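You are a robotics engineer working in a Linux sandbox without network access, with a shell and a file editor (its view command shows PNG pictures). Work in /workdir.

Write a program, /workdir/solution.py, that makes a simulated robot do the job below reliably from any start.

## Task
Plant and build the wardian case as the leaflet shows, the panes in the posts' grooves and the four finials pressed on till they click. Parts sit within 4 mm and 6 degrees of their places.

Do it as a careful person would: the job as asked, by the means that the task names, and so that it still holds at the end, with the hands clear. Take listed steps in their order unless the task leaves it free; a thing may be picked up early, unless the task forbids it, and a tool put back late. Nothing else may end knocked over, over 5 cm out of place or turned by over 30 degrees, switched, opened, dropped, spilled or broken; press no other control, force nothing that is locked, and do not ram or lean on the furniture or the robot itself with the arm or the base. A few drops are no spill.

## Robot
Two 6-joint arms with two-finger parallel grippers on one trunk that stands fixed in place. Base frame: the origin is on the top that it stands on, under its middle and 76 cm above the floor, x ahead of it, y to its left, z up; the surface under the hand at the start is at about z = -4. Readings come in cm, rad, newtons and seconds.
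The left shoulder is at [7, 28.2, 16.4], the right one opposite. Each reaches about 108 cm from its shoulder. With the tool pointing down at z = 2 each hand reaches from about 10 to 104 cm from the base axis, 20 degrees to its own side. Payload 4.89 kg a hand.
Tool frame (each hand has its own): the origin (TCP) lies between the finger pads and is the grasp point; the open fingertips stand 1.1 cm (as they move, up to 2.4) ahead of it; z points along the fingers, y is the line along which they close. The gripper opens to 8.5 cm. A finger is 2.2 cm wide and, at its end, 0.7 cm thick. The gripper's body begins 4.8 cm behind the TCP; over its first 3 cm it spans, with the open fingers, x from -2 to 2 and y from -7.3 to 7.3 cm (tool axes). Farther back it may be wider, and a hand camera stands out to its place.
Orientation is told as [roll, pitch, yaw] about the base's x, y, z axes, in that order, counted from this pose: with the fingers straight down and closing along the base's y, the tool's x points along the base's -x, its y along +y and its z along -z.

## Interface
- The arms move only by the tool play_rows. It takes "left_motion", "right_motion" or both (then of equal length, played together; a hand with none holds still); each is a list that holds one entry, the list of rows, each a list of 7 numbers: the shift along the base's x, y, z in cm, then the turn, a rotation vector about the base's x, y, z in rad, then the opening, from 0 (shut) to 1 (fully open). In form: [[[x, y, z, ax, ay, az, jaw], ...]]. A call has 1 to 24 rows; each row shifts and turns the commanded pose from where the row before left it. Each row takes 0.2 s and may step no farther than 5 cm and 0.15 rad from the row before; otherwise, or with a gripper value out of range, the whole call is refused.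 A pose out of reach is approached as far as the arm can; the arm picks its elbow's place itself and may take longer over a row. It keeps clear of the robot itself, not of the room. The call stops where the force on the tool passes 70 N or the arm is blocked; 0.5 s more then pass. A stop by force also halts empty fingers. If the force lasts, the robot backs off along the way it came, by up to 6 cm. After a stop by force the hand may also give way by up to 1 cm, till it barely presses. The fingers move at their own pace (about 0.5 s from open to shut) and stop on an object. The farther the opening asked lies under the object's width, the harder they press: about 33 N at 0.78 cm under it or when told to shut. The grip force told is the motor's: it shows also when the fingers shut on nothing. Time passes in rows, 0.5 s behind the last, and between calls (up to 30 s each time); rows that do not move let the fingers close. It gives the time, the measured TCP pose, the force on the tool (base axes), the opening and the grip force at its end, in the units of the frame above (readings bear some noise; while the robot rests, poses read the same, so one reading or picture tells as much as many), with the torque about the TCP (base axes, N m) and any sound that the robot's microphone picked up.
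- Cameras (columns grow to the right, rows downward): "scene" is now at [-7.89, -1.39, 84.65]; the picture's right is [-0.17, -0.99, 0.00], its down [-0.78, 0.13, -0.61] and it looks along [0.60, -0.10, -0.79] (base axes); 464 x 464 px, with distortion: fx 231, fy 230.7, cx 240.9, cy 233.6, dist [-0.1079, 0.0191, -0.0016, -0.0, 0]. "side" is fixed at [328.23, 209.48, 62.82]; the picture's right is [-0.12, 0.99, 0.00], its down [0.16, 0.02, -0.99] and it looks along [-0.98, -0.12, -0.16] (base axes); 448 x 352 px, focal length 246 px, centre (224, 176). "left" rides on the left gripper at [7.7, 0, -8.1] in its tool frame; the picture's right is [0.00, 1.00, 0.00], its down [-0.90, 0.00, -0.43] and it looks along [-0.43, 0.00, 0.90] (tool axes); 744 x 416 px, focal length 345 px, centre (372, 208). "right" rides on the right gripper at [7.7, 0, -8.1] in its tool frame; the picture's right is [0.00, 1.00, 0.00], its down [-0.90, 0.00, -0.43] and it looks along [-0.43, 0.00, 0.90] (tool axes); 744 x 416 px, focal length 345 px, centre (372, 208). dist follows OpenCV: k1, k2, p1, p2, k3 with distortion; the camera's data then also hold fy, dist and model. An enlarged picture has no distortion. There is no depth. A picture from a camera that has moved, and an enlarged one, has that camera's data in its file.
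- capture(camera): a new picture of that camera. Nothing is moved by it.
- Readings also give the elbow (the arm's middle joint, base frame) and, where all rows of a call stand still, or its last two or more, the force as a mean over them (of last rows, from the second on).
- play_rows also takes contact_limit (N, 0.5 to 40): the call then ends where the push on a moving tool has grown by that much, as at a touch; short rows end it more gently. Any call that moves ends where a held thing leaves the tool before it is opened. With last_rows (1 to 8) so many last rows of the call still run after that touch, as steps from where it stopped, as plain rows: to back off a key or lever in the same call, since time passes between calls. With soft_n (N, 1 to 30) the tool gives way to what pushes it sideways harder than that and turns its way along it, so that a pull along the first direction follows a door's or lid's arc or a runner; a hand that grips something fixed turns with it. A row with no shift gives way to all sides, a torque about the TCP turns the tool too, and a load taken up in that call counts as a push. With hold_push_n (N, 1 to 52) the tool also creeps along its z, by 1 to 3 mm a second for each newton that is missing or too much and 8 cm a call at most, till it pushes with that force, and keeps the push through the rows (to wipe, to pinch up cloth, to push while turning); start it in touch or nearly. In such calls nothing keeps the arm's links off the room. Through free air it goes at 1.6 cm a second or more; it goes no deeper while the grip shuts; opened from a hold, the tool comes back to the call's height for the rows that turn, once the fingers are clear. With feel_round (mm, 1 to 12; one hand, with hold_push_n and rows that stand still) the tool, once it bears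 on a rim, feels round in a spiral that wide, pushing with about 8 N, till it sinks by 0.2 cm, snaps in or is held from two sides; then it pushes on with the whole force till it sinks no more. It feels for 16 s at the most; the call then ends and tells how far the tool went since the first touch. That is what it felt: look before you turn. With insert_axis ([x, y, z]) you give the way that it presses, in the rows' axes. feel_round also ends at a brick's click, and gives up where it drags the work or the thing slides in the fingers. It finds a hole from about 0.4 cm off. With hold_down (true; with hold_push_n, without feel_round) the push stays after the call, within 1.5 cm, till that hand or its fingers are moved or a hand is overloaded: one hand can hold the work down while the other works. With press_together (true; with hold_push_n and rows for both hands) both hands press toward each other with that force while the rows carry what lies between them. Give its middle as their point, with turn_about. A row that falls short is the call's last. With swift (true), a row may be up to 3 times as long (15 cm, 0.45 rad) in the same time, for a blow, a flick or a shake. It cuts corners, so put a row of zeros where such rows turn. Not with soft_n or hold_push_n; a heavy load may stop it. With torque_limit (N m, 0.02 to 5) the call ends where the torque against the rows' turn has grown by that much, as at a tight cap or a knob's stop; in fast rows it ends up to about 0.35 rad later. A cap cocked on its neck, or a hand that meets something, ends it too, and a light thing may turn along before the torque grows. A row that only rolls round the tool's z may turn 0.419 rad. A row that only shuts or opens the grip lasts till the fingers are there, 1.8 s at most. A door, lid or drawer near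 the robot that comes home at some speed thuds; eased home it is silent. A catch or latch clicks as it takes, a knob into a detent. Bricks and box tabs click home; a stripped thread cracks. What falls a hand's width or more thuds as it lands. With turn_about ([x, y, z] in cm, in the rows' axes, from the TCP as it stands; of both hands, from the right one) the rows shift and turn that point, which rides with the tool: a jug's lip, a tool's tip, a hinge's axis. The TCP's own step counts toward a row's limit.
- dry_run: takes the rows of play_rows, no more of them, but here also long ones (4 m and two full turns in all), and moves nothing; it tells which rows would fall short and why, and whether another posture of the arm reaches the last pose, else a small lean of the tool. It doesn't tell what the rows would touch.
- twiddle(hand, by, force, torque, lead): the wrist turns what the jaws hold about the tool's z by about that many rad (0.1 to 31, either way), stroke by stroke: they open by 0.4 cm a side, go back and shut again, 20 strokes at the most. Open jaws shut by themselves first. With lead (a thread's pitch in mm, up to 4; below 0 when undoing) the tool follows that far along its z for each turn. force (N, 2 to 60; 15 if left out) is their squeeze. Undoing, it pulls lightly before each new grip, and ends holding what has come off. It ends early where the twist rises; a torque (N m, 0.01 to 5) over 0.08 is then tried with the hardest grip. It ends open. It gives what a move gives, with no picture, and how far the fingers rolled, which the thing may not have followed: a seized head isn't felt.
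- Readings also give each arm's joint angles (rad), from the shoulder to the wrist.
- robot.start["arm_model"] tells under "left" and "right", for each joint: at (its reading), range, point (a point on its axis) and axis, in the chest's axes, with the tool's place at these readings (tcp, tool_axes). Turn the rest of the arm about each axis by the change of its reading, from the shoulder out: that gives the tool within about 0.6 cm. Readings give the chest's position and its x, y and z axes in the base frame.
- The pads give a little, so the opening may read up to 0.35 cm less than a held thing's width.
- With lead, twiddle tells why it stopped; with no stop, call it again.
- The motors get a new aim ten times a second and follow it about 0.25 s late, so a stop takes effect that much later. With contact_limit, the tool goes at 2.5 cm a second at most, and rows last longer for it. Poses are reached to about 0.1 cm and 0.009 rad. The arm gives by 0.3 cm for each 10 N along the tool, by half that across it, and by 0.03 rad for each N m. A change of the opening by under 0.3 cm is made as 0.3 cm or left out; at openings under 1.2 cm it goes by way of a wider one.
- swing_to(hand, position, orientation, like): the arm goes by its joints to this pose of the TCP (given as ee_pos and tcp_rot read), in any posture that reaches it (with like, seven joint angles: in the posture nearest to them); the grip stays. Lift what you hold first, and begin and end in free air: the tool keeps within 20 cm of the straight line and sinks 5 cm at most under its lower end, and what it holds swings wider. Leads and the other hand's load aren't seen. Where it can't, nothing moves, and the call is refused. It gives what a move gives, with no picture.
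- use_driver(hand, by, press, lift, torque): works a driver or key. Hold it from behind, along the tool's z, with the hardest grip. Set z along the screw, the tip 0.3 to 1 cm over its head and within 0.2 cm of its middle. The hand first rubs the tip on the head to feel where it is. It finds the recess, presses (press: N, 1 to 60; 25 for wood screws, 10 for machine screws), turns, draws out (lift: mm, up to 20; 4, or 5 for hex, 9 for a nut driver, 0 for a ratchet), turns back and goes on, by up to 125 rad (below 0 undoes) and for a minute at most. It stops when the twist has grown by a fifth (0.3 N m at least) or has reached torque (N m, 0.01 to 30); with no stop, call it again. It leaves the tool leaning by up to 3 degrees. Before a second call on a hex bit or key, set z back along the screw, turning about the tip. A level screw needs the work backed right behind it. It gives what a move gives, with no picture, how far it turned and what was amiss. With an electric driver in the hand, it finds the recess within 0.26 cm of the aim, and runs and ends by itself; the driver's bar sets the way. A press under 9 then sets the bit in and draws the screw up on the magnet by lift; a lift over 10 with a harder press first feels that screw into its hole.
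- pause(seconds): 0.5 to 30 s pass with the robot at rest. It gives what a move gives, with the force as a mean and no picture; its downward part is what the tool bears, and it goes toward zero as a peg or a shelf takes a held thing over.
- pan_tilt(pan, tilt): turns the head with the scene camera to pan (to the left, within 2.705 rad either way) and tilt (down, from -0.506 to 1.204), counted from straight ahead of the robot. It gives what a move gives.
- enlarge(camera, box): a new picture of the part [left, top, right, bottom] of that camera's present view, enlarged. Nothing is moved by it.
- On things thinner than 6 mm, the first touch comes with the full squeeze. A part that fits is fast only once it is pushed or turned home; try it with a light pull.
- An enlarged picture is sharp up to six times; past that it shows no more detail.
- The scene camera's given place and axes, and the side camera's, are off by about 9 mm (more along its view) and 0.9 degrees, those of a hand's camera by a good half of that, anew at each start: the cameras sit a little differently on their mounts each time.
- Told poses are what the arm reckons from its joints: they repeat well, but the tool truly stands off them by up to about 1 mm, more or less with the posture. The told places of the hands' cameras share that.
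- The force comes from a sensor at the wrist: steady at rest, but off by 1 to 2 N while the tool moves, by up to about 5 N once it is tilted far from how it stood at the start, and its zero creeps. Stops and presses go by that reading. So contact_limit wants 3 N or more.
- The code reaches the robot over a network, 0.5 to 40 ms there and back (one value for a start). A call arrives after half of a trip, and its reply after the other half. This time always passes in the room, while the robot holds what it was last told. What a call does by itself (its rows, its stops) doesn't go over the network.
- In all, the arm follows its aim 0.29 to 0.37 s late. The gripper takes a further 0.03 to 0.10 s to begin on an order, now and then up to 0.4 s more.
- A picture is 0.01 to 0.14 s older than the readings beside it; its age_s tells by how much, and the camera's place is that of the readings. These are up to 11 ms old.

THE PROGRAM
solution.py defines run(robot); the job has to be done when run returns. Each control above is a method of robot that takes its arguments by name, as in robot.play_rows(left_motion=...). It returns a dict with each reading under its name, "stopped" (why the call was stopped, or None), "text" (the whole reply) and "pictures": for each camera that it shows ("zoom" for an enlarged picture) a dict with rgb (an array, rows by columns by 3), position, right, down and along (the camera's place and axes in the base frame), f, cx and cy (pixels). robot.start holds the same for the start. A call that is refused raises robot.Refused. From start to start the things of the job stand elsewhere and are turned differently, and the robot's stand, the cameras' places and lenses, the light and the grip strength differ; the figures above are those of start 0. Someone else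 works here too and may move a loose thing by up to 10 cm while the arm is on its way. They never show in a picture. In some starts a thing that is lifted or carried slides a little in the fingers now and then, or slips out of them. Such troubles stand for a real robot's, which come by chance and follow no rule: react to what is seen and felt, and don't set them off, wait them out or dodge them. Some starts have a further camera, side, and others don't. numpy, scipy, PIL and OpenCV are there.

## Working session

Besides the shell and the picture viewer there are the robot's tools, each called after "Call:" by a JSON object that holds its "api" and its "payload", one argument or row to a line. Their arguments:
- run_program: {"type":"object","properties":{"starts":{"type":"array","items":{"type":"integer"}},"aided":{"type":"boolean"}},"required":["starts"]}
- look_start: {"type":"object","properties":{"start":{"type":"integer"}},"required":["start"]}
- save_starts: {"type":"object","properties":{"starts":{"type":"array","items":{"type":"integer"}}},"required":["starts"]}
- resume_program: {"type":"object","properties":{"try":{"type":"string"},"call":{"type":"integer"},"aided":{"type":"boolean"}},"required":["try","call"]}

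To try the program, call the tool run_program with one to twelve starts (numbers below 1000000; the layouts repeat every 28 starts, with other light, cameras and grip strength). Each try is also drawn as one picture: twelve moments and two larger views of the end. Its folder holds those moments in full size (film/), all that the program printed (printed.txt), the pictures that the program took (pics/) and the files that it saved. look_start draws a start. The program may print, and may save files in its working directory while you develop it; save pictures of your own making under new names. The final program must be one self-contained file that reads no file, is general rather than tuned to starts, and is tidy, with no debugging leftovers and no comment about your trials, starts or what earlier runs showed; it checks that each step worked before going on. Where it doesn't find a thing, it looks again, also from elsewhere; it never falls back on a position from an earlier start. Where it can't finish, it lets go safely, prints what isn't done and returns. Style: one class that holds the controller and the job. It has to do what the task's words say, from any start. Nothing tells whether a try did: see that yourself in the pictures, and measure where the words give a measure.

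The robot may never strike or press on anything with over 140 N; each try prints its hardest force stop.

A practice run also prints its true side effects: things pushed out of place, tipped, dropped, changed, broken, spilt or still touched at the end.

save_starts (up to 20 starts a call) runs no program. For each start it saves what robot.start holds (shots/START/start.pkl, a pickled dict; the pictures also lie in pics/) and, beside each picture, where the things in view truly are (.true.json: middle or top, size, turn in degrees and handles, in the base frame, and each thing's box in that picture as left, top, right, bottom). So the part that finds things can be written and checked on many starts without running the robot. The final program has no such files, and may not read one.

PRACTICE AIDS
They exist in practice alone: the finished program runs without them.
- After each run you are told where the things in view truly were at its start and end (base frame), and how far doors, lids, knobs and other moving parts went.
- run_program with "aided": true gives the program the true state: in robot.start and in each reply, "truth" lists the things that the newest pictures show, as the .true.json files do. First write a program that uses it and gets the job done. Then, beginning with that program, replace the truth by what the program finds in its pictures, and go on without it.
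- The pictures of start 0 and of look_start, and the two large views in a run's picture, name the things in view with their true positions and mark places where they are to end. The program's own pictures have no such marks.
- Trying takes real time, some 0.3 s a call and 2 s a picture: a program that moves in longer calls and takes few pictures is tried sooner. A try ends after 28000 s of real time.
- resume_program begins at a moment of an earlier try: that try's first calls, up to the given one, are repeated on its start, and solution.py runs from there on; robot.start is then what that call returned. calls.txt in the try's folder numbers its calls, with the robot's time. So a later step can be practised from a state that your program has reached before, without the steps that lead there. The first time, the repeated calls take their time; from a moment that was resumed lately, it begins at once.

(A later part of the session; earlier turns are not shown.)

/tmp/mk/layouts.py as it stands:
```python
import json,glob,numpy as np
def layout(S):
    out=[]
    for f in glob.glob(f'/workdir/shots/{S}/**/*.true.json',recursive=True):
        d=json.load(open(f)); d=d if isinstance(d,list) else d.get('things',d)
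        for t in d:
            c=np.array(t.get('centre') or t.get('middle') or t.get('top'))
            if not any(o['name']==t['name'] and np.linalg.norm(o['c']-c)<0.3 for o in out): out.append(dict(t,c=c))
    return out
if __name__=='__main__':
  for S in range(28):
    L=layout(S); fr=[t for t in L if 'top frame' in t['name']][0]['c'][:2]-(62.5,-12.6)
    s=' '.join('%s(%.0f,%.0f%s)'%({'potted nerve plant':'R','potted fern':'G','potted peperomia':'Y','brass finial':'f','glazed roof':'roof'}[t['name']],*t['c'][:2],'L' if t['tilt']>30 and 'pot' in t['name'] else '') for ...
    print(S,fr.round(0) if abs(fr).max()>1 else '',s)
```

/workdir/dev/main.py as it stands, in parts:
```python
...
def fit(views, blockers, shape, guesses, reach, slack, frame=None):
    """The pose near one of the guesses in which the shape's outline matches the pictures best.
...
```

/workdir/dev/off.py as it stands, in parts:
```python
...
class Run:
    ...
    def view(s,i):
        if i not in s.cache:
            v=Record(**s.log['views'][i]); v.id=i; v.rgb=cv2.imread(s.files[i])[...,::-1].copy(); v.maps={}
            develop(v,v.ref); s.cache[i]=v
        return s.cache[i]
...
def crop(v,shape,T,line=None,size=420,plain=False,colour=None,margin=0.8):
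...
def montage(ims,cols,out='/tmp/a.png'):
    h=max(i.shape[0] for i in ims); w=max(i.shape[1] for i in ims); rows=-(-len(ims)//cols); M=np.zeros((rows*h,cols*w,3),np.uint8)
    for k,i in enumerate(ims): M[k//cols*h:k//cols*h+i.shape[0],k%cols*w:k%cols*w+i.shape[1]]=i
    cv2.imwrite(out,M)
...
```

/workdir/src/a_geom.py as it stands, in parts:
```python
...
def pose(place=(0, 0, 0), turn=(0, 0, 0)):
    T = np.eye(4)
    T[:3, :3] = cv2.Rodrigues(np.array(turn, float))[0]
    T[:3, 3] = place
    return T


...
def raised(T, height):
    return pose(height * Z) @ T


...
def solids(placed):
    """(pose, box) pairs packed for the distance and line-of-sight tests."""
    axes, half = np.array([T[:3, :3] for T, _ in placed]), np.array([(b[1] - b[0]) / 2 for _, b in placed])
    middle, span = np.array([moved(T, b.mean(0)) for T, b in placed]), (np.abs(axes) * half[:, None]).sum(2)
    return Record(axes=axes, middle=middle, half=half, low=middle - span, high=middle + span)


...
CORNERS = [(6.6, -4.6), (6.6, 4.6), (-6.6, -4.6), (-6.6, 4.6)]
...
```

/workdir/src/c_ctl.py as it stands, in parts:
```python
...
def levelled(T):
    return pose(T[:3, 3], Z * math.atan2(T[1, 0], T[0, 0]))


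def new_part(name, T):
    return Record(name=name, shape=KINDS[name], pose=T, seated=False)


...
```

```bash
cd /workdir; sed -n 331,650p src/c_ctl.py
```

```text
    def lower(self, depth, limit, slow=1.0):
        """Goes down until it touches, slowly over the first and the last stretch."""
        ends = min(depth / 2, slow)
        quick = math.ceil((depth - 2 * ends) / 0.35)
        drops = [ends / math.ceil(ends / 0.1)] * math.ceil(ends / 0.1)
        drops = drops + [(depth - 2 * ends) / max(quick, 1)] * quick + drops
        return self.play([(0, 0, -drop, 0, 0, 0) for drop in drops], contact_limit=limit)

    def joint_path(self, stations, side='left'):
        path = [stations[0]]
        for a, b in zip(stations, stations[1:]):
            way = step_between(self.forward(a, side)[0], self.forward(b, side)[0])
            count = math.ceil(max(np.abs(b - a).max() / 0.1, norm(way[:3]) / 3))
            path += list(np.linspace(a, b, count + 1)[1:])
        return path, [self.forward(joints, side)[0] for joints in path]

    def follow(self, poses, side='left'):
        """Follows a path of the arm's model, and makes up on the way for its offset at the start."""
        offset = step_between(self.tool(side), poses[0]) / max(len(poses) - 1, 1)
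        steps = []
        for a, b in zip(poses, poses[1:]):
            step = step_between(a, b) + offset
            count = math.ceil(max(norm(step[:3]) / 4.5, norm(step[3:]) / 0.14, 1))
            steps += [step / count] * count
        self.play(steps, side)

    def load(self, slid=0.0):
        """Points on the held part in the tool frame, also where it would be had it slid down."""
        points = moved(self.grasp, np.vstack([skin(b, 1.5) for b in self.held.shape.boxes]))
        return np.vstack([points, points - slid * self.tool()[2, :3]])

    def travel(self, goal, least=-0.2, slid=0.0):
        """Goes to a pose by the lowest way on which the arm and its load keep clear of everything."""
        start, last = self.tool(), self.inverse(goal)
        if last is None:
            raise Trouble('a pose is out of reach')
        boxes, load = solids(self.obstacles()), self.load(slid) if self.held else None
        opening = max(self.reply['left_grip_width'], self.opening)
        there = self.room(goal, last, opening, boxes, load=load)
        if there < least:
            raise Trouble('a pose is too tight')
        needed, ways = min(2.3, there, self.room(start, self.joints(), opening, boxes, load=load)) - 0.3, []
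        for lift, swing in ((0, 0), (3, 0), (6, 0), (10, 0), (15, 0), (10, 0.4), (20, 0), (20, 0.4), (27, 0)):
            level, stations = min(start[2, 3], goal[2, 3]) + lift, []
            for T, joints in ((start, self.joints()), (goal, last)):
                over = (self.inverse(pose((-back, 0, level - T[2, 3])) @ T) for back in (0, 4, 8, 14))
                stations.append(next((q for q in over if q is not None and T[2, 3] < level), joints))
            middle = max(stations, key=lambda q: q[0]) - swing * np.eye(6)[0]      # round the right arm
            path, poses = self.joint_path([self.joints(), stations[0], middle, stations[1], last])
            ways.append((min(self.room(T, q, opening, boxes, load=load) for q, T in zip(path, poses)), poses))
            if ways[-1][0] >= needed:
                break
        room, poses = max(ways, key=lambda way: way[0])
        if room < min(needed, 0.3):
            raise Trouble('there is no free way')
        self.follow(poses)
        if norm(step_between(self.tool(), goal) * (1, 1, 1, 10, 10, 10)) > 1.5:
            raise Trouble('the arm fell short of its pose')

    def park_right_arm(self):
        """Folds the right arm low beside the board without drawing its elbow back."""
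        now = self.arms['right'].at
        stations = [now, (now[0], 0.09, 2.1, 2.19, math.pi / 2, now[0]), (0, 0.09, 2.15, 2.24, math.pi / 2, 0),
                    (-0.03, 0.09, 2.3, 2.2, math.pi / 2, -1.4)]
        self.follow(self.joint_path(np.array(stations), 'right')[1], 'right')

    # ------------------------------------------------------------ looking

    @staticmethod
    def read_picture(picture):
        T = pose(picture['position'])
        T[:3, :3] = Rotation.from_matrix(np.c_[picture['right'], picture['down'], picture['along']]).as_matrix()
        return Record(rgb=picture['rgb'], pose=T, f=picture['f'],
                      centre=np.array([picture['cx'], picture['cy']]) - 0.5)

    def snap(self, camera, points, most=6.0):
        """A picture, enlarged as far as it still holds the points."""
        lens = self.lenses[camera]
        mount = self.tool() @ lens.pose if camera == 'left' else lens.pose
        pixels = project(Record(pose=mount @ self.mount_error[camera], f=lens.f, centre=lens.centre), points)
        size = np.array(lens.rgb.shape[1::-1])
        low, high = np.clip(pixels.min(0), 0, size), np.clip(pixels.max(0), 0, size)
        half = size / 2 / np.clip((size / (high - low + 1)).min(), 1, most)
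        middle = np.clip((low + high) / 2, half, size - half)
        reply = self.robot.enlarge(camera=camera, box=[int(round(v)) for v in (*(middle - half), *(middle + half))])
        self.sounds += str(reply.get('heard', ''))
        view = self.read_picture(reply['pictures']['zoom'])
        view.camera, view.told = camera, view.pose
        view.pose = view.told @ self.mount_error[camera]
        develop(view, self.board_colour[camera])
        view.balls = self.arm_balls(self.tool(), self.joints())
        view.hand = [(self.tool(), b) for b in hand_shape(round(self.reply['left_grip_width'], 1)).boxes]
        return view

    def aim(self, point, eye, angle=0.0):
        """Points the hand camera at a point from the offset eye, the picture's right toward the angle."""
        camera = pose_along(np.add(point, eye), -np.array(eye) / norm(eye), heading(angle))
        self.travel(camera @ inv(self.lenses['left'].pose), least=2.0)

    def match(self, views, part, guesses, reach, slack, frame=None):
        others = self.obstacles(but=part, opaque=True)
        return fit(views, [solids(others + view.hand) for view in views], part.shape, guesses, reach, slack, frame)

    def views_of(self, shape, poses, margin, cameras=('left', 'scene')):
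        points = np.vstack([moved(T, shape.corners) for T in poses])
        points = np.vstack([points + margin * way for way in (X, -X, Y, -Y)])
        return [self.snap(camera, points, 4.0 if camera == 'left' else 6.0) for camera in cameras]

    def find_kit(self):
        """Finds the plinth in the scene camera, or else from above, and confirms it from near by."""
        plinth = Record(shape=KINDS['plinth'])
        bench = corners(box((25, 100), 35, (-2, -2)))
        for camera, y in (('scene', 0), ('left', 0), ('left', 20), ('left', -15)):
            if camera == 'left':
                self.aim((60, y, -2), (0, 8, 50))
            for self.kit in spot_plinth(self.snap(camera, bench)):
                if self.inverse(raised(self.kit @ pose(turn=Y * math.pi), 15)) is None:
                    continue
                self.aim(self.kit[:3, 3], (0, 6, 30))
                view = self.views_of(plinth.shape, [self.kit], 4, ['left'])[0]
                found = fit([view], [solids(view.hand)], plinth.shape,
                            [pose(shift) @ self.kit for shift in itertools.product((-2, 0, 2), (-2, 0, 2), (0,))],
                            (1.2, 1.2, 1, 0, 0, 0.12), (3, 3, 2, 0.01, 0.01, 0.2))
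                if found.support > self.SEEN:
                    self.kit = levelled(found.pose)
                    self.parts = [new_part(name, self.kit @ pose(p)) for name in STORES for p in STORES[name]]
                    return
        raise Trouble('the plinth was not found')

    def calibrate(self):
        """Solves for the plinth's pose and both cameras' mounts from many views of the plinth's rims."""
        shape, lines = KINDS['plinth'], []

        def watch(camera, spread):
            view = self.views_of(shape, [self.kit], 2 + spread, [camera])[0]
            sight = self.kit[:3, 3] - view.pose[:3, 3]
            axes = pose_along(self.kit[:3, 3], sight / norm(sight), X)
            guesses = [pose(axes[:3, :3] @ shift * (spread,)) @ self.kit
                       for shift in itertools.product(*((0, -1, 1), (0, -1, 1), (0, -2, 2)) if spread else [[0]] * 3)]
            found = fit([view], [solids(view.hand)], shape, guesses, (1.4, 1.4, 1.5 + spread / 2, 0, 0, 0.04),
                        (3, 3, 5, 0.01, 0.01, 0.03), axes)
            lines.extend(found.lines if found.support > 0.7 else [])
            return found.support > 0.7

        def residuals(v):
            for line in lines:
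                error = v[4:10] if line.view.camera == 'left' else v[10:]
                line.view.pose = line.view.told @ pose(error[:3], error[3:])
            miss = misses(lines, pose(v[:3], Z * v[3])[None])[0] * np.hstack([k.worth for k in lines])
            return np.r_[miss / 0.02, v[4:] / np.repeat((0.4, 0.008, 0.4, 0.008), 3)]

        for along, eye, angle in ((0, (0, 11, 24), 0), (-11, (0, 0, 27), 0), (11, (0, 0, 27), 0),
                                  (0, (11, 3, 24), -1.3), (0, (0, 0, 27), 1.57), (0, (-19, 0, 19), 1.57),
                                  (0, (-11, 0, 24), 1.57), (0, (-2, -11, 24), 3.0)):
            self.aim(self.kit[:3, 3] + along * X, eye, angle)
            watch('left', 0)
        for aside in ((-10, 22, 0), (-20, 30, 0), (5, 32, 0)):
            self.aim(self.kit[:3, 3] + aside, (-15, 0, 32), 1.57)
            if watch('scene', 2.5):
                break
        if len(lines) < 6 or lines[-1].view.camera != 'scene':
            raise Trouble('the cameras could not be calibrated')
        first = np.r_[self.kit[:3, 3], math.atan2(self.kit[1, 0], self.kit[0, 0]), np.zeros(12)]
        v = least_squares(residuals, first, loss='soft_l1', x_scale='jac').x
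        self.kit = pose(v[:3], Z * v[3])
        self.mount_error = {'left': pose(v[4:7], v[7:10]), 'scene': pose(v[10:13], v[13:])}
        wood = moved(self.kit, skin(box((-16, 12), (-9, 9), (BOARD, BOARD)), 1.0))
        wood = wood[np.abs((wood - self.kit[:3, 3]) @ self.kit[:3, 0]) > 9.5]
        for camera in self.lenses:
            seen = np.vstack([sample(k.view.chroma, project(k.view, wood)[None])[0]
                              for k in lines if k.view.camera == camera])
            self.board_colour[camera][:2] = np.median(seen[seen[:, 2] >= np.median(seen[:, 2]), :2], 0)

    def levels(self, place):
        """The heights of the tops on which a thing near this place may rest."""
        x, y, _ = moved(inv(self.kit), place)
        found = []
        for top in TOPS[::-1]:
            inside = min(x - top[0, 0], top[1, 0] - x, y - top[0, 1], top[1, 1] - y)
            if inside > -2.0:
                found.append(self.kit[2, 3] + top[1, 2])
            if inside > 2.0:
                break
        return found

    def resting_poses(self, shape, view, pixel, height):
        """The ways in which a part may stand or lie whose point at that height shows at this pixel."""
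        poses = []
        for level in self.levels(on_level(view, pixel, self.kit[2, 3] + BOARD + 1)):
            if shape.spins != 4:
                foot = on_level(view, pixel, level + height) - height * Z
                poses += [pose(foot, Z * a) for a in around(1 if shape.spins == 24 else 12, math.pi)]
            if shape.radius:
                place = on_level(view, pixel, level + shape.radius) - shape.radius * Z
                poses += [lying(shape, place, a) for a in around(10)]
        return poses

    def lacking(self, name):
        return len(dict(STEPS)[name]) - sum(p.name == name for p in self.parts)

    def survey(self):
        """Looks over the board from above for the parts not yet seated; from elsewhere if some lack."""
        views, earlier = [], [p for p in self.parts if not p.seated and p.name not in STORES]
        for shift in ((0, 0, 0), (13, -7, 0), (-7, 6, 0)):
            for x, y, eye in ((-29, 5, (0, 0, 36)), (-29, -14, (0, 12, 34)), (-3, -14, (0, 12, 34)),
                              (24, -10, (-14, 14, 30)), (24, 5, (-14, 14, 30)), (-3, 5, (0, 0, 36))):
                point = moved(self.kit, np.add((x, y, BOARD), shift))
                try:
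                    self.aim(point - 4 * Y, eye)
                except Trouble:
                    continue
                views.append(self.snap('left', point + corners(box(20, 13, 0))))
            self.parts = [p for p in self.parts if p.seated]
            self.find_parts(views, earlier)
            if not any(self.lacking(name) for name, _ in STEPS):
                return

    def find_parts(self, views, earlier):
        """Looks for parts in the racks, in the open seats, where they were last seen, and then by colour."""
        def candidate(name, guesses, reach, slack=(3, 3, 0.1, 0.01, 0.01, 0.5)):
            part = new_part(name, guesses[0])
            middle = moved(guesses[0], part.shape.middle)
            off_centre = [np.abs(project(v, middle) / v.rgb.shape[1::-1] - 0.5).max() for v in views]
            near = [views[i] for i in np.argsort(off_centre)[:3] if off_centre[i] < 0.5]
            found = self.match(near, part, guesses, reach, slack)
            part.pose, part.support = found.pose, found.support
            return part

        def accept(candidates, least=self.SEEN):
            for part in sorted(candidates, key=lambda p: -p.support):
                middle = moved(part.pose, part.shape.middle)[None]
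                if part.support > least and self.lacking(part.name) and (
                        gaps(middle, solids(self.obstacles())).min() > 0.1):
                    self.parts.append(part)

        for name, places in STORES.items():
            if self.lacking(name):
                reach, slack = (0.7, 0.7, 0, 0, 0, 0), (0.5, 0.5, 0.1, 0.05, 0.05, 0.02)
                if name == 'frame':      # it lies loose on its battens
                    reach, slack = (2.5, 2.5, 0, 0, 0, 0.2), (3, 3, 0.1, 0.02, 0.02, 0.3)
                accept([candidate(name, [self.kit @ pose(p)], reach, slack) for p in places])
        name = self.step()
        if name and self.lacking(name):
            accept([candidate(name, [seat], (0.3, 0.3, 0.6, 0, 0, 0), (0.3, 0.3, 0.5, 0.05, 0.05, 0.02))
                    for seat in self.open_seats(name)])
        accept([candidate(p.name, [p.pose], (0.5, 0.5, 0, 0, 0, 0.1)) for p in earlier
                if min(abs(lowest(p.shape, p.pose) - z) for z in self.levels(p.pose[:3, 3])) < 0.3], 0.6)
        for name, colour, height, spread in SIGNS:
            shape, tried, candidates = KINDS[name], [], []
            for view in views if self.lacking(name) else ():
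                explained = [moved(p.pose, corners(b + np.array([[-0.3], [0.3]])))
                             for p in self.parts for b in p.shape.boxes]
                for pixel in blobs(view, colour, explained, 0.6 * (view.f / 36) ** 2):
                    guesses = self.resting_poses(shape, view, pixel, height)
                    place = on_level(view, pixel, self.kit[2, 3] + BOARD + 1)
                    if guesses and all(norm(place - other) > 1.0 for other in tried):
                        tried.append(place)
                        turn = 0.35 if shape.radius else 0.14
                        candidates.append(candidate(name, guesses, (spread, spread, 0, 0, 0, turn)))
            accept(candidates)

    def locate(self, part):
        """Measures a resting part from near by; tells by how much it is off from where it was thought."""
        shape, guesses = part.shape, [part.pose]
        middle = moved(part.pose, shape.middle)
        if not upright(part.pose):
            guesses = [pose(middle, Z * angle) @ pose(-middle) @ part.pose for angle in around(10)]
        if shape.spins == 24 and not part.seated:
            floor = lowest(shape, part.pose)
            guesses += [raised(T, z - floor) for z in self.levels(middle) if abs(z - floor) > 0.6 for T in guesses]
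        reach, slack = (1.2, 1.2, 0, 0, 0, 0.35 if shape.radius else 0.15), (2, 2, 0.05, 0.003, 0.003, 0.3)
        if upright(part.pose) and shape.spins == 24:
            reach = (1.2, 1.2, 0, 0, 0, 0)
        elif upright(part.pose) and part.name == 'post':
            reach, slack = (0.3, 0.3, 0, 0.1, 0.1, 0), (0.2, 0.2, 0.05, 0.05, 0.05, 0.03)
        elif 'pane' in part.name:
            reach, slack = (0, 0.3, 0, 0.05, 0, 0.02), (0.03, 0.2, 0.03, 0.02, 0.003, 0.02)
        frame = levelled(part.pose) if upright(part.pose) else None
        found = self.match(self.views_of(shape, [part.pose], 2.0, ['left']), part, guesses, reach, slack,
                           frame if len(guesses) == 1 else None)
        if found.support < self.SEEN:
            if self.out_of_sight(part, self.tool(), solids(self.obstacles(but=part))):
                return 0.0
            raise Trouble(f'the {part.name} is not where it was')
        before, part.pose = part.pose, found.pose
        if upright(part.pose):      # the fingers will set it straight about the place where they grip
            grip = 0.65 * shape.corners[:, 2].max() * Z
            part.pose = levelled(part.pose @ pose(grip)) @ pose(-grip)
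        return norm(moved(part.pose, shape.corners) - moved(before, shape.corners), axis=1).max()

    def verify(self, part, guesses, reach, slack, frame):
        """The part's pose: the first guess, unless another pose fits new pictures clearly better."""
        views = self.views_of(part.shape, guesses[:3], 1.0)
        still = self.match(views, part, guesses[:1], np.zeros(6), (0.04, 0.04, 0.04, 0.005, 0.005, 0.008))
        free = self.match(views, part, guesses, reach, slack, frame)
        if max(still.support, free.support) < self.SEEN - 0.15:
            raise Trouble(f'the {part.name} does not show where it should be')
        needed = still.support + (0 if part.name == 'frame' else self.BETTER)
        return free.pose if free.support > needed else guesses[0]

    def measure_held(self):
        """Measures how the part lies in the fingers, in which it may have slid down or turned."""
        part, tool = self.held, self.tool()
        expected = tool @ self.grasp
        closing = tool[:3, 1]
        pads = pose_along(moved(tool, 1.5 * Z), Z, np.cross(closing, Z))
        across, twist = (0.005, 0.001) if part.name == 'post' or 'pane' in part.name else (0.05, 0.08)
        sag, pivot = 0.08 if part.name == 'frame' else across / 5, 0.28 if part.name == 'finial' else 0.15
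        part.pose = self.verify(part, [raised(expected, -slid) for slid in (0, 1, 2, 3, 4)],
                                (0.3, across, 0.6, sag, pivot, twist), (0.2, across, 1, sag, pivot / 2, twist), pads)
        self.grasp = inv(tool) @ part.pose
```

```bash
cd /workdir; cat src/d_job.py src/hooks.py; cat src/build.sh
```

```text
    # ------------------------------------------------------------ handling

    def take(self, part, goals):
        """Grips a part in a way that suits the goals, looking again on the way to it."""
        for _ in range(4):
            plan = self.plan(part, goals)
            if not plan:
                raise Trouble(f'there is no room to take the {part.name}')
            grasp, self.opening, self.taken_at = inv(plan.tool) @ part.pose, plan.opening, plan.tool
            self.travel(raised(plan.tool, self.HOVER))
            if self.locate(part) > 0.7:
                continue
            tool = part.pose @ inv(grasp)
            self.straight(raised(tool, self.HOVER - 0.5))
            touched = self.straight(raised(tool, 1.0), 0.5, contact_limit=4)
            if not touched:
                self.settle(raised(tool, 1.0))
                touched = self.lower(1.0, 4) and self.tool()[2, 3] > tool[2, 3] + 0.3
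            if touched or self.locate(part) > 0.5:
                self.straight(raised(self.tool(), self.HOVER))
                continue
            if not 0.85 * part.shape.width - 0.1 < self.set_jaws(0.0) < 1.15 * plan.width + 0.1:
                self.set_jaws(plan.opening)
                raise Trouble(f'the fingers missed the {part.name}')
            self.held, self.grasp, self.taken_at = part, inv(tool) @ part.pose, tool
            return
        raise Trouble(f'the {part.name} could not be reached')

    def release(self):
        part, self.held = self.held, None
        self.set_jaws(self.reply['left_grip_width'] + 1.3)
        self.straight(raised(self.tool(), 1.0), 0.5)
        self.straight(raised(self.tool(), self.HOVER - 1.0))
        return part

    def pick_up(self, part, goals):
        """Takes and lifts a part; one from the table's rim is carried in over the board as it rises."""
        self.take(part, goals)
        tool, place, boxes = self.tool(), moved(inv(self.kit), part.pose[:3, 3]), solids(self.obstacles())
        inward = self.kit[:3, :3] @ np.clip(np.clip(place, (-35, -18, -9), (35, 6, 9)) - place, -5, 5)
        self.straight(raised(tool, 2.0), 0.5)
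        for share in (1.0, 0.5, 0.0):
            way = [pose(k * share * inward) @ raised(tool, 2.0 + k * (self.HOVER - 2.0)) for k in (0.3, 0.6, 1.0)]
            if not share or all(self.inverse(T) is not None and self.room(
                    T, self.inverse(T), part.shape.width, boxes, load=self.load()) > 0.6 for T in way):
                break
        self.straight(way[-1], 0.7)

    def show_held(self, seat):
        """Holds the part well over its seat, turned so that the scene camera sees much of it."""
        shape, lens, ways = self.held.shape, self.lenses['scene'], []
        others, boxes, load = self.obstacles(opaque=True), solids(self.obstacles()), self.load(self.SLIDE)
        for angle, height in itertools.product((0, 0.7, -0.7, 1.4, -1.4), np.arange(shape.entry + 4, 23, 2.0)):
            T = raised(pose(seat[:3, 3], Z * angle) @ pose(-seat[:3, 3]) @ seat, height)
            tool = T @ inv(self.grasp)
            joints = self.inverse(tool)
            room = -1 if joints is None else self.room(tool, joints, shape.width, boxes, load=load)
            if room > 0.3:
                view = Record(**vars(lens), balls=self.arm_balls(tool, joints))
                hand = [(tool, b) for b in hand_shape(round(shape.width, 1)).boxes]
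                shown = 5 + len(outline(view, shape, T, solids(others + hand), 0.2).points)
                face_on = 0.4 + abs(tool[:3, 1] @ lens.pose[:3, 2])
                handy = 1 - 0.05 * np.abs(joints - self.joints()).max() - 0.02 * height
                ways.append((shown * face_on * handy * ramp(room, 0.3, 1.5), tool))
        if not ways:
            raise Trouble(f'there is no room over the seat of the {self.held.name}')
        self.travel(max(ways, key=lambda way: way[0])[1], slid=self.SLIDE)

    def feel_in(self, seat):
        """Lowers the held part until it touches; where it catches at the seat's mouth, tries round about."""
        entry, limit = self.held.shape.entry, 3 if 'pane' in self.held.name else 5
        mouth, tool = min(1.2, entry - 0.4), raised(seat, entry + 0.5) @ inv(self.grasp)
        self.travel(raised(tool, 3.0))
        if self.straight(tool, 0.3, contact_limit=4):
            return True
        for aside in SPIRAL:
            self.settle(pose(aside) @ tool, self.grasp[:3, 3])
            if not self.lower(0.5 + mouth, limit):
                return self.lower(entry - mouth + 0.4, 6)
            sunk = tool[2, 3] - self.tool()[2, 3]
            if not 0.15 < sunk < 0.5 + 0.7 * mouth:
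                break
            self.straight(raised(self.tool(), sunk), 0.3)
        return True

    def put(self, goals):
        """Lowers the held part into one of the goals, feels it seat, lets go, and looks how it sits."""
        part, boxes = self.held, solids(self.obstacles())
        for _ in range(5):
            plan = self.plan_put(part, self.grasp, part.shape.width, goals, boxes)
            if plan:
                self.show_held(plan.seat)
                self.measure_held()
                plan = (self.plan_put(part, self.grasp, part.shape.width, [plan.seat], boxes, spin=False)
                        or self.plan_put(part, self.grasp, part.shape.width, goals, boxes))
            if not plan:
                raise Trouble(f'there is no room to set the {part.name} down')
            seat = plan.seat
            touched = self.feel_in(seat)
            if 'pane' not in part.name and not (touched and abs(off_seat(self.tool() @ self.grasp, seat)[1]) < 0.25):
                self.measure_held()
            beside, over, _ = off_seat(self.tool() @ self.grasp, seat)
            if beside < 0.45 and over < max(0.35, 0.45 * part.shape.entry):
                self.release().pose = seat
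                if 'pane' in part.name:      # from the grasp it shows only edge on
                    self.aim(moved(seat, part.shape.middle), (-11, 11, 22), 0.8)
                part.pose = self.verify(part, [seat], (0.4, 0.4, 0.5, 0.08, 0.08, 0.03),
                                        (0.1, 0.1, 0.2, 0.02, 0.02, 0.02), seat)
                return
            self.straight(raised(self.tool(), part.shape.entry + 3.5 - over), 0.7)
        raise Trouble(f'the {part.name} does not go into its seat')

    def lay_down(self, goals):
        """Lays the held part on its side at one of the goals."""
        plan = self.plan_put(self.held, self.grasp, self.reply['left_grip_width'], goals, solids(self.obstacles()))
        if not plan:
            raise Trouble(f'there is no room to lay the {self.held.name} down')
        self.travel(raised(plan.seat @ inv(self.grasp), self.HOVER), slid=self.SLIDE)
        self.lower(self.HOVER + 0.4, 4)
        self.release().pose = plan.seat

    def free_places(self, part, standing):
        """Poses for the part on the open end of the board, the roomiest places first."""
        boxes = solids(self.obstacles(but=part)[len(TOPS) - 1:])
        grid = moved(self.kit, np.array(list(itertools.product(range(-34, -13, 2), range(-16, 7, 2), [BOARD]))))
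        worth = np.minimum(gaps(grid + Z, boxes).min(0), 8) - 0.04 * norm(grid - part.pose[:3, 3], axis=1)
        places = []
        for place in grid[np.argsort(-worth)]:
            if all(norm(place - other) > 5 for other in places):
                places.append(place)
        if standing:
            return [pose(place) for place in places[:3]]
        return [lying(part.shape, place, a) for place in places[:2] for a in around(8)]

    def set_aside(self, part):
        """Moves a part to an open place from which it can be brought to its seat; tells whether it did."""
        seats = self.open_seats(part.name)
        for standing in (True, False):
            if (upright(part.pose) or part.name in POTS) if standing else not upright(part.pose):
                goals = (T for T in self.free_places(part, standing) if self.plan(new_part(part.name, T), seats))
                goals = list(itertools.islice(goals, 3))
                if goals and self.plan(part, goals):
                    self.pick_up(part, goals)
                    (self.put if standing else self.lay_down)(goals)
                    return True
        return False

    def clear_way_to(self, part):
        """Sets aside the part itself, or else a loose neighbour that hems it in; tells whether it did."""
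        def gap(other):
            return norm(other.pose[:3, 3] - part.pose[:3, 3])

        near = [p for p in self.parts if gap(p) < 11 and not p.seated and (p.name not in STORES or not upright(p.pose))]
        try:
            for self.tight in (self.TIGHT, -0.05, -0.2):
                if any(self.set_aside(p) for p in sorted(near, key=gap)):
                    return True
            return False
        finally:
            self.tight = self.TIGHT

    # ------------------------------------------------------------ the job

    def open_seats(self, name):
        """The seats for parts of this kind that are still empty."""
        seats = [self.kit @ T for T in dict(STEPS)[name]]
        frames = [p.pose for p in self.parts if p.name == 'frame' and p.seated]
        if frames and name in ('finial', 'roof'):      # these go where the frame has come to sit
            seats = [raised(levelled(frames[0]), self.kit[2, 3] - frames[0][2, 3]) @ T for T in dict(STEPS)[name]]
        return [T for T in seats if not any(p.seated and p.name == name and norm(p.pose[:3, 3] - T[:3, 3]) < 2
                                            for p in self.parts)]

    def step(self):
        """The first kind of part that is not yet all in place."""
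        return next((name for name, _ in STEPS if self.open_seats(name)), None)

    def make_room(self):
        """Moves away a finial that the built case would shut in; tells whether it did."""
        staying = [p for p in self.parts if p.name in ('finial', 'roof') and not p.seated]
        case = (self.kit, box(7.6, 5.6, (0, 9.3)))
        for part in [p for p in staying if p.name == 'finial']:
            boxes = solids(self.obstacles([p for p in staying if p is not part]) + [case])
            later = self.plan(part, boxes=boxes)
            if not (later and later.worth > -0.3) and self.clear_way_to(part):
                return True
        return False

    def sight_pins(self, seats):
        """The finials' seats, each moved to where its post's pin is seen from above."""
        self.aim(moved(self.kit, (0, 0, 10)), (0, 3, 22))
        found = []
        for seat in seats:
            pin = new_part('pin', raised(seat, -0.1))
            views, boxes = self.views_of(pin.shape, [pin.pose], 2.0, ['left']), self.obstacles(opaque=True)
            others = solids([(T, b) for T, b in boxes if norm(moved(T, b.mean(0)) - seat[:3, 3]) > 5] + views[0].hand)
            seen = fit(views, [others], pin.shape, [pin.pose], (0.3, 0.3, 0, 0, 0, 0), (0.3, 0.3, *[0.002] * 4))
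            found.append(raised(seen.pose, 0.1) if seen.support > self.SEEN else seat)
        return found

    def click_home(self, part):
        """Presses with the shut fingers on the tip of a finial that sits on its pin, until it clicks."""
        over = pose(part.pose[:3, 3] + (0, 0.2, 3.3 + fingertip(0)), Y * math.pi)
        self.opening = 0.0
        self.travel(raised(over, 3.0))
        self.settle(raised(over, 3.0))
        self.straight(over, 0.5, contact_limit=4)
        for force in (22, 30, 38):
            if 'snap' not in self.sounds:
                self.play([(0, 0, -0.12, 0, 0, 0)] * 24, contact_limit=force)
        self.straight(raised(self.tool(), self.HOVER), 1.0)
        if 'snap' not in self.sounds:
            raise Trouble('a finial did not click')
        self.sounds = ''

    def seat_one(self, name):
        """Brings one part of this kind a stage nearer to being fixed in its seat, if one is left."""
        seats = self.open_seats(name)
        if not seats:
            return False
        loose = sorted((p for p in self.parts if p.name == name and not p.seated), key=lambda p: p.pose[0, 3])
        if not loose:
            raise Trouble(f'no {name} was found')
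        for part in loose:
            if any(in_seat(part.pose, seat) for seat in seats):
                if name == 'finial':
                    self.click_home(part)
                part.seated = True
                return True
        for part in loose:
            if self.plan(part, seats):
                seats = self.sight_pins(seats) if name == 'finial' else seats
                self.pick_up(part, seats)
                self.put(seats)
                return True
        if not any(self.clear_way_to(part) for part in loose):
            raise Trouble(f'there is no room to take the {name}')
        return True

    def back_off(self):
        """Sets whatever is still held down where it came from, and rises clear."""
        if self.held and self.reply['left_grip_width'] > 0.5 * self.held.shape.width:
            with contextlib.suppress(Trouble):
                self.travel(raised(self.taken_at, self.HOVER), slid=self.SLIDE)
            self.lower(25, 4, 0.1)
        self.held = None
        self.set_jaws(self.reply['left_grip_width'] + 1.3)
        self.straight(raised(self.tool(), self.HOVER))

    def persist(self, action):
        """Repeats an action while it finds work; after a trouble the board is looked over anew."""
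        troubles = 0
        for _ in range(40):
            try:
                if not action():
                    return
            except Trouble as trouble:
                troubles += 1
                if troubles > 6:
                    raise
                print('looking again:', trouble)
                self.back_off()
                self.unlucky += [] if self.taken_at is None else [self.taken_at]
                self.survey()
        raise Trouble('the work makes no headway')

    def build(self):
        self.park_right_arm()
        self.find_kit()
        self.calibrate()
        self.survey()
        for name, _ in STEPS:
            if name in (POTS[0], 'post', 'long pane'):
                self.persist(self.make_room)
            self.persist(functools.partial(self.seat_one, name))

    def run(self):
        try:
            self.build()
        except (Trouble, self.robot.Refused) as trouble:
            undone = ', '.join(name for name, _ in STEPS if self.open_seats(name))
            print(f'stopped: {trouble}; not done: {undone}')
            with contextlib.suppress(Trouble, self.robot.Refused):
                self.back_off()


def run(robot):
    CaseBuilder(robot).run()


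# ======== dev hooks
import pickle as _pk, time as _tm, traceback as _tb
np.set_printoptions(precision=2,suppress=True,linewidth=200)
_LF=open('log.txt','w'); _S=Record(me=None,views=[],fits=[],states=[],truth=[],depth=0,t0=_tm.process_time())
def L(*a): print('%6.1f'%(_S.me.reply['time_s'] if _S.me else 0),' '*_S.depth+' '.join(map(str,a)),file=_LF,flush=True)
_S.off=np.zeros(3)
def _dump(): _pk.dump(dict(views=_S.views,fits=_S.fits,states=_S.states,kit=_S.me.kit,off=_S.off),open('log.pkl','wb'))
class _Robot:
    def __init__(s,r): s._r=r; s.start=r.start; s.Refused=r.Refused; s.n=0
    def __getattr__(s,k):
        def f(**a):
            r=getattr(s._r,k)(**a); s.n+=1
            if 'truth' in r and k=='enlarge': _S.truth=r['truth']
            if k=='play_rows':
                x={q:v for q,v in r.items() if not q.startswith(('time_s','left_','right_','chest','head ','stopped','text','pictures','truth','left joints','right joints','stops so far'))}
                if x or r['stopped']: L('EV',s.n,str(r['stopped'])[:75],x,r['left_ee_pos'],'F',r['left_ft_force'],'w',r['left_grip_width'])
            return r
        return f
_snap=CaseBuilder.snap
def snap(self,*a,**k):
    v=_snap(self,*a,**k); v.id=len(_S.views); v.truth=_S.truth
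    _S.views.append(dict({q:getattr(v,q) for q in('pose','told','f','centre','camera','balls','hand','truth')},ref=self.board_colour[v.camera].copy(),call=self.robot.n)); return v
CaseBuilder.snap=snap
_fit=fit
def _caller():
    n=[f.name for f in _tb.extract_stack() if f.name not in('g','fit','match','_caller')]
    return n[-1] if n[-1]!='verify' else ('look' if n[-2]=='put' else 'lift' if n[-3]=='pick_up' else 'held')
_NM={'red pot':'nerve','green pot':'fern','yellow pot':'pep','long pane':'long glass','short pane':'short glass'}
_H={'post':5.85,'long pane':4.2,'short pane':4.2,'frame':0.4,'roof':3.2,'finial':1.35,'red pot':3.0,'green pot':3.4,'yellow pot':3.1,'plinth':-1.2,'pin':0}
def fit(views,blockers,shape,guesses,reach,slack,frame=None):
    t=_tm.process_time(); r=_fit(views,blockers,shape,guesses,reach,slack,frame); name=[k for k,v in KINDS.items() if v is shape][0]
    c=moved(r.pose,Z*_H[name]); T=[t for v in views for t in v.truth if _NM.get(name,name) in t['name']]; e=''
    if T: T=min(T,key=lambda t:norm(c-t['centre'])); e='err %s tyaw %s tilt %s'%(c-T['centre']-_S.off,T['yaw'],T['tilt'])
    _S.fits.append(dict(name=name,views=[v.id for v in views],blockers=[vars(b) for b in blockers],guesses=guesses,reach=reach,slack=slack,frame=frame,pose=r.pose,support=r.support,truth=T,caller=_caller()))
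    ax=r.pose[:3,0 if upright(r.pose) else 2]
    if _S.fits[-1]['caller'] not in('candidate','watch','calibrate') : L('fit#%d'%(len(_S.fits)-1),_S.fits[-1]['caller'][:4]+('' if np.any(reach) else '0'),name,'sup %.2f'%r.support,[len(k.points) for k in r.lines],c,'yaw %.1f tilt %.1f'%(math.degrees(math.atan2(ax[1],ax[0])),math.degrees(math.acos(min(1,r.pose[2,2])))),e,'%.1fs'%(_tm.process_time()-t))
    return r
def _wrap(n):
    f=getattr(CaseBuilder,n)
    def g(self,*a,**k):
        L(n,'call',self.robot.n,*[getattr(x,'name',x) for x in a if isinstance(x,(str,Record)) and (isinstance(x,str) or hasattr(x,'name'))]); _S.depth+=1
        try: r=f(self,*a,**k)
        except Trouble as e:
            if not hasattr(e,'seen'):
                L('TROUBLE',n,e); e.seen=1; _S.states.append(dict(kit=self.kit,parts=[(p.name,p.pose,p.seated,p is self.held) for p in self.parts],grasp=self.grasp,opening=self.opening,reply={k:v for k,v in self.reply.items() if k.startswith(('left_','right_'))}))
            raise
        finally: _S.depth-=1
        if n=='calibrate':
            tp=[t for v in _S.views for t in v['truth'] if 'plinth' in t['name']]; tp2=[t for v in _S.views for t in v['truth'] if 'top frame' in t['name']]
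            if tp: _S.off=self.kit[:3,3]-tp[0]['centre']-1.2*Z
            elif tp2: _S.off=self.kit[:3,3]-tp2[0]['centre']-(0,15.8,.8)
        if n=='calibrate': L('kit',self.kit[:3,3],'yaw %.2f'%math.degrees(self.kit[1,0]),{k:(v[:3,3],np.degrees(cv2.Rodrigues(v[:3,:3])[0].ravel())) for k,v in self.mount_error.items()},self.board_colour)
        if n=='survey': L('parts',[(p.name,moved(p.pose,p.shape.middle).round(1).tolist()) for p in self.parts if not p.seated and p.name not in STORES],'lacking',{n:self.lacking(n) for n,_ in STEPS if self.lacking(n)})
        if n=='take': L(' tool',self.tool()[:3,3],'z',self.tool()[:3,2],'x',self.tool()[:3,0],'w',self.reply['left_grip_width'],self.reply['left_grip_force'])
        if n=='survey': _dump()
        return r
    setattr(CaseBuilder,n,g)
for _n in ('find_kit','calibrate','survey','take','put','set_aside','seat_one','click_home','back_off','make_room'): _wrap(_n)
def run(robot):
    me=_S.me=CaseBuilder(_Robot(robot))
    try: me.run()
    finally: _dump(); L('cpu',_tm.process_time()-_S.t0)
#!/bin/bash
cd /workdir/src; cat a_geom.py b_vis.py c_ctl.py d_job.py > ../dev/main.py
if [ "$1" = final ]; then cp ../dev/main.py ../solution.py; else cat ../dev/main.py hooks.py $1 > ../solution.py; fi
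python3 -m py_compile ../solution.py
```

```bash
cd /workdir/dev; cat mock.py off.py; ls; ls ../ ; nproc
```

```text
"""kinematic mock of the whole job: planning only"""
import sys,time,copy,io,contextlib
from sim import *
from layouts import layout
NM={'potted nerve plant':'red pot','potted fern':'green pot','potted peperomia':'yellow pot','brass finial':'finial','glazed roof':'roof'}
class Mock(CaseBuilder):
    def setup(s,S,seed):
        b=builder(S); s.reply=b.reply; rng=s.rng=np.random.default_rng(seed*100+S); s.t=0; s.events=[]; s.worst=9
        L=layout(S); fr=[t for t in L if 'top frame' in t['name']][0]['c']; s.kit=pose((fr[0],fr[1]+15.8,-0.4))
        s.parts=[new_part(n,s.kit@pose(p)) for n in STORES for p in STORES[n]]
        for t in L:
            if t['name'] in NM:
                n=NM[t['name']]; sh=KINDS[n]; c=t['c']; lev=s.kit[2,3]+(BOARD if abs(c[0]-s.kit[0,3])<39 and -22<c[1]-s.kit[1,3]<10 else TABLE)
                yaw=math.radians(t['yaw'])
                if t['tilt']>30:
                    for _ in range(50):
                        a=yaw+(rng.integers(4) if n=='finial' else 1)*math.pi/2; T=lying(sh,np.r_[c[:2],lev]-(0 if n=='finial' else 1.3)*heading(a),a)
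                        if gaps(moved(T,sh.corners),solids(s.obstacles()[1:] if lev<-3 else s.obstacles()[2:])).min()>-0.2: break
                else: T=pose((*c[:2],lev),Z*yaw)
                s.parts.append(new_part(n,T))
        while s.lacking('finial'):
            p=new_part('finial',pose((rng.uniform(25,80),rng.uniform(-15,15),0)))
            if s.shove(p,10): s.parts.append(p)
        if seed>1:
            loose=[p for p in s.parts if p.name not in STORES]
            for i in rng.choice(len(loose),3,replace=False): s.shove(loose[i],10)
        s.q=s.inverse(pose((60,3,25),Y*math.pi)); s.set_pose()
    def shove(s,p,dist):
        for _ in range(60):
            c=p.pose[:3,3]+heading(s.rng.uniform(0,7))*s.rng.uniform(2,dist); lv=s.levels(c); k=moved(inv(s.kit),c)
            if c[0]<18.5 or k[1]>13.5 or k[1]<-26: continue
            for lev in lv:
                if lev>-1: continue
                a=s.rng.uniform(0,7); T=lying(p.shape,np.r_[c[:2],lev],a) if not upright(p.pose) or p.name=='finial' else pose((*c[:2],lev),Z*a)
                pts=moved(T,np.vstack([skin(b,0.7) for b in p.shape.boxes])); pts[:,2]=np.maximum(pts[:,2],lev+0.6)
                kk=moved(inv(s.kit),pts)
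                if lev>-3 and not((abs(kk[:,0])<39)&(kk[:,1]<10)&(kk[:,1]>-22)).all(): continue
                if gaps(pts,solids(s.obstacles(but=p))).min()>0.5: p.pose=T; return True
    def set_pose(s):
        T=s.forward(s.q)[0]; s.reply['left_ee_pos']=T[:3,3]; s.reply['left_tcp_rot']=Rotation.from_matrix(T[:3,:3]*(-1,1,-1)).as_euler('xyz')
        j=np.zeros(7); j[s.arms['left'].used]=s.q; s.reply['left_joint angles']=j
    def play(s,steps,side='left',**o):
        T=s.tool(); s.t+=0.5*math.ceil(len(steps)/24)
        for st in steps:
            st=np.array(st,float); assert norm(st[:3])<=5 and norm(st[3:])<=0.15,st
            P=T[:3,3]+st[:3]; T=pose(turn=st[3:])@T; T[:3,3]=P; s.t+=max(0.2,norm(st[:3])/2.5 if o else 0)
            for _ in range(8):
                F,pts,ax=s.forward(s.q); m=step_between(F,T)*(1,1,1,30,30,30)
                if abs(m).max()<0.003: break
                J=np.c_[np.cross(ax,F[:3,3]-pts),30*ax]; s.q=s.q+np.linalg.solve(J@J.T+0.01*np.eye(6),J@m)
            else: s.events.append('IK!')
            if s.check:
                r=s.room(T,s.q,max(s.opening,s.reply['left_grip_width']),solids(s.obstacles(but=s.target)[3:]))
                if r<-0.3 and r<s.worst: s.worst=r; s.events.append('hit %.1f %s'%(r,s.target and s.target.name))
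        s.set_pose(); s.reply['left_grip_width']=s.opening or s.width
        if o.get('contact_limit',0)>20: s.sounds+='snap'; return True
        return False
    target=None; check=False; width=0
    def plan(s,part,goals=(),*a,**k):
        r=super().plan(part,goals,*a,**k)
        if r: s.width=r.width
        return r
    def take(s,part,goals):
        s.target=part; super().take(part,goals); s.before=s.tool()
        if s.width>part.shape.width+.2: s.events.append('w%.1f'%s.width)
    def lower(s,depth,limit,slow=1.0):
        if not s.held: return super().lower(depth,limit,slow)
        super().lower(depth-0.4 if depth<20 else s.HOVER,limit,slow); return True
    def release(s): s.held.pose=s.tool()@s.grasp; return super().release()
    def locate(s,part): return 0
    def verify(s,part,guesses,*a,**k): return guesses[0]
    def set_aside(s,part,*a,**k):
        r=super().set_aside(part,*a,**k); s.events.append(('aside ' if r else 'NOaside ')+'%s(%.0f,%.0f)'%(part.name,*s.was[id(part)][:2,3])); return r
    def back_off(s):
        s.events.append('T:'+str(sys.exc_info()[1])); p=s.held; T=p and p.pose
        super().back_off()
    park_right_arm=find_kit=calibrate=lambda s:None
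    def survey(s,*a): pass
    def inspect(s,*a): return False
def make(S,seed):
    m=Mock(FakeRobot(S)); m.setup(S,seed); m.was={id(p):p.pose.copy() for p in m.parts}; return m
def one(S,seed,check=False):
    m=make(S,seed); m.check=check; t=time.process_time()
    try:
        with contextlib.redirect_stdout(io.StringIO()): m.build()
        r='ok'
    except Trouble as e: r='FAIL %s %s'%(e,[(p.name,p.pose[:3,3].round(1).tolist(),p.pose[:3,2].round(1).tolist()) for p in m.parts if p.name==m.step() and not p.seated][:2])
    return m,'%d/%d %s t%.0f cpu%.0f %s'%(S,seed,r,m.t,time.process_time()-t,' '.join(dict.fromkeys(m.events)))
def job(a): return one(*a)[1]
if __name__=='__main__':
    import multiprocessing as mp
    L=[(S,seed,'check' in sys.argv) for seed in eval(sys.argv[2]) for S in eval(sys.argv[1])]; bad=0
    with mp.Pool(2) as p:
        for r in p.imap(job,L):
            bad+='FAIL' in r
            if 'q' not in sys.argv or 'FAIL' in r or 'T:' in r or 'hit' in r or 'IK!' in r: print(r,flush=True)
    print(bad,'of',len(L),'failed')
def tr(s,goal,least=0,slid=0):
    print=lambda *a: sys.stderr.write(' '.join(map(str,a))+'\n')
    print('start',s.joints(),s.tool()[:3,3],'goal',s.inverse(goal),goal[:3,3],goal[:3,2])
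    boxes=solids(s.obstacles()); load=s.load(slid) if s.held else None; start=s.tool()
    for lift in (0,6,15,26):
        level, stations = min(start[2, 3], goal[2, 3]) + lift, [s.joints()]
        for T in (T for T in (start, goal) if T[2, 3] < level):
            over = (s.inverse(pose((-back, 0, level - T[2, 3])) @ T) for back in (0, 4, 8, 14))
            stations += itertools.islice((joints for joints in over if joints is not None), 1)
        path,poses=s.joint_path(stations+[s.inverse(goal)])
        print(lift,len(stations),np.array([s.room(T,j,1.5,boxes,load=load) for j,T in zip(path,poses)]).round(1)[::2])
    print(np.array([T[:3,3] for T in poses])[::8].round(0).tolist())
def dbg_travel():
    old=Mock.travel
    def t(s,*a,**k):
        try: old(s,*a,**k)
        except Trouble: tr(s,*a,**k); raise
    Mock.travel=t
import sys,glob,pickle,cv2,numpy as np
sys.path.insert(0,'/workdir/dev')
import main
from main import *
np.set_printoptions(precision=2,suppress=True,linewidth=200)
class Run:
    def __init__(s,name):
        s.dir='/workdir/runs/'+name; s.log=pickle.load(open(s.dir+'/log.pkl','rb'))
        s.files=sorted(glob.glob(s.dir+'/pics/*_zoom.png'),key=lambda f:int(f.split('/')[-1].split('_')[0])); s.cache={}; s.fits=s.log['fits']; s.kit=s.log['kit']
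    def view(s,i):
        if i not in s.cache:
            v=Record(**s.log['views'][i]); v.id=i; v.rgb=cv2.imread(s.files[i])[...,::-1].copy(); v.maps={}
            develop(v,v.ref); s.cache[i]=v
        return s.cache[i]
    def refit(s,i,**k):
        f=dict(s.fits[i]); f.update(k)
        return fit([s.view(j) for j in f['views']],[Record(**b) for b in f['blockers']],KINDS[f['name']],f['guesses'],f['reach'],f['slack'],f['frame'])
def crop(v,shape,T,line=None,size=420,plain=False,colour=None,margin=0.8):
    p=project(v,moved(T,shape.corners)); sc=v.f/norm(moved(T,shape.middle)-v.pose[:3,3])
    c=(p.min(0)+p.max(0))/2; h=(p.max(0)-p.min(0)).max()/2+margin*sc; k=size/(2*h)
    M=np.array([[k,0,size/2-k*c[0]],[0,k,size/2-k*c[1]]])
    src=v.rgb[...,::-1] if not colour else np.uint8(255*likeness(v,colour))[...,None].repeat(3,2)
    im=cv2.warpAffine(np.ascontiguousarray(src),M,(size,size),flags=cv2.INTER_CUBIC)
    if line is not None and not plain:
        q=project(v,moved(T,line.points))
        miss=np.abs(((q-line.edges)*line.normals).sum(1))/line.scale
        for a,e,w,m in zip(q,line.edges,line.worth,miss):
            cv2.circle(im,tuple(np.int32((a*k+M[:,2])*8)),9,(0,255,0) if w>0.5 and m<0.09 else (0,0,255),-1,cv2.LINE_AA,3)
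    cv2.putText(im,'v%d %s %.0fpx/cm'%(v.id,v.camera,sc),(3,14),0,0.45,(0,255,255),1)
    return im
def montage(ims,cols,out='/tmp/a.png'):
    h=max(i.shape[0] for i in ims); w=max(i.shape[1] for i in ims); rows=-(-len(ims)//cols); M=np.zeros((rows*h,cols*w,3),np.uint8)
    for k,i in enumerate(ims): M[k//cols*h:k//cols*h+i.shape[0],k%cols*w:k%cols*w+i.shape[1]]=i
    cv2.imwrite(out,M)
def overlay(R,i,size=400,logged=False,mode=''):
    f=R.fits[i]; shape=KINDS[f['name']]; r=R.refit(i) if not logged else None; T=f['pose'] if logged else r.pose; ims=[]
    for j,b in zip(f['views'],f['blockers']):
        v=R.view(j); k=outline(v,shape,T,Record(**b),0.12); k=find_edges(k,T,0.12) if len(k.points) else None
        im=crop(v,shape,T,k,size); cv2.putText(im,'#%d %s %.2f'%(i,f['name'],f['support'] if logged else r.support),(3,30),0,0.45,(0,255,255),1); ims.append(im)
        if 'p' in mode: ims.append(crop(v,shape,T,None,size))
        if 'c' in mode: ims.append(crop(v,shape,T,k,size,colour=(shape.pieces or shape.marks)[0][1]))
    return ims
if __name__=='__main__':
    # off.py RUN cols size mode fitids...   (vN = whole view; mode l logged, p plain too, c colour map too)
    R=Run(sys.argv[1]); cols,size,mode=int(sys.argv[2]),int(sys.argv[3]),sys.argv[4]; ims=[]
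    for a in sys.argv[5:]:
        if a[0]=='v':
            im=R.view(int(a[1:])).rgb[...,::-1].copy(); im=cv2.resize(im,None,fx=size/im.shape[1],fy=size/im.shape[1],interpolation=cv2.INTER_AREA); cv2.putText(im,a,(3,14),0,0.5,(0,255,255),1); ims.append(im)
        else: ims+=overlay(R,int(a),size,'l' in mode,mode)
    montage(ims,cols)
base.py
base2.py
base3.py
bench.py
boxes.py
cal1.py
dims.py
e1.py
e2.py
e3.py
e4.py
e5.py
e6.py
e7.py
e8.py
e9.py
ed.py
fseat.py
fstat.py
kin.py
layouts.py
lg.py
main.py
mock.py
mont.py
off.py
show.py
sim.py
slides.py
sol020.py
sol021.py
t1.py
t2.py
t3.py
t9.py
util.py
vis.py
x_feel.py
__pycache__
dev
pics
runs
shots
solution.py
src
start0
tab.py
2
```

```bash
cd /workdir/dev; cat > t10.py <<'E'
from off import *
ims=[]
for rn in ['021_start4','021_start26','021_start1','021_start7','021_start10','021_start12','021_start13','021_start16']:
    R=Run(rn)
    fi=[i for i,f in enumerate(R.fits) if f['name']=='frame' and f['caller']=='look']
    f=R.fits[fi[-1]]; v=R.view(f['views'][0]); fr=levelled(f['pose'])
    out=[]
    for x,y in CORNERS:
        seat=raised(fr,R.kit[2,3]-fr[2,3])@pose((x,y,9.4))
        pin=new_part('pin',raised(seat,-0.1))
        others=solids(v.hand)
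        seen=fit([v],[others],pin.shape,[pin.pose],(0.3,0.3,0,0,0,0),(0.3,0.3,*[0.002]*4))
        out.append('%.2f n%d %s'%(seen.support,sum(len(k.points) for k in seen.lines),(seen.pose[:2,3]-pin.pose[:2,3])))
        if seen.lines and len(ims)<20: ims.append(crop(v,pin.shape,seen.pose,seen.lines[0],250))
    print(rn,v.pose[:3,3]-R.kit[:3,3],out)
montage(ims,5)
E
python3 t10.py
```

```text
021_start4 [-7.93 -4.49 27.03] ['0.65 n27 [-0.03  0.08]', '0.67 n30 [-0.04  0.07]', '0.37 n23 [-0.06  0.08]', '0.62 n32 [-0.06  0.09]']
021_start26 [-7.04 -4.23 26.44] ['0.69 n27 [-0.05  0.  ]', '0.69 n31 [-0.11  0.04]', '0.47 n23 [-0.12  0.02]', '0.72 n34 [-0.08 -0.08]']
021_start1 [-7.75 -4.22 26.94] ['0.71 n27 [-0.07  0.05]', '0.72 n29 [-0.07  0.02]', '0.36 n23 [-0.07 -0.05]', '0.62 n32 [-0.09  0.07]']
021_start7 [-7.83 -4.52 25.2 ] ['0.59 n28 [-0.08 -0.03]', '0.62 n33 [-0.09 -0.06]', '0.43 n23 [-0.05  0.07]', '0.65 n35 [ 0.01 -0.01]']
021_start10 [-7.34 -5.15 24.97] ['0.63 n28 [-0.16  0.01]', '0.71 n33 [0.02 0.02]', '0.64 n23 [0.01 0.02]', '0.78 n36 [-0.02 -0.03]']
021_start12 [-6.89 -4.95 25.86] ['0.67 n27 [-0.08 -0.07]', '0.69 n32 [-0.   -0.09]', '0.45 n23 [-0.11 -0.03]', '0.66 n35 [-0.03 -0.15]']
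021_start13 [-7.85 -4.86 26.48] ['0.68 n27 [-0.06 -0.09]', '0.72 n31 [-0.   -0.05]', '0.42 n23 [-0.11  0.01]', '0.65 n33 [-0.09  0.03]']
021_start16 [-8.03 -4.79 27.28] ['0.68 n27 [-0.08  0.06]', '0.64 n25 [-0.15  0.03]', '0.50 n23 [0.01 0.03]', '0.71 n33 [-0.04  0.03]']
```

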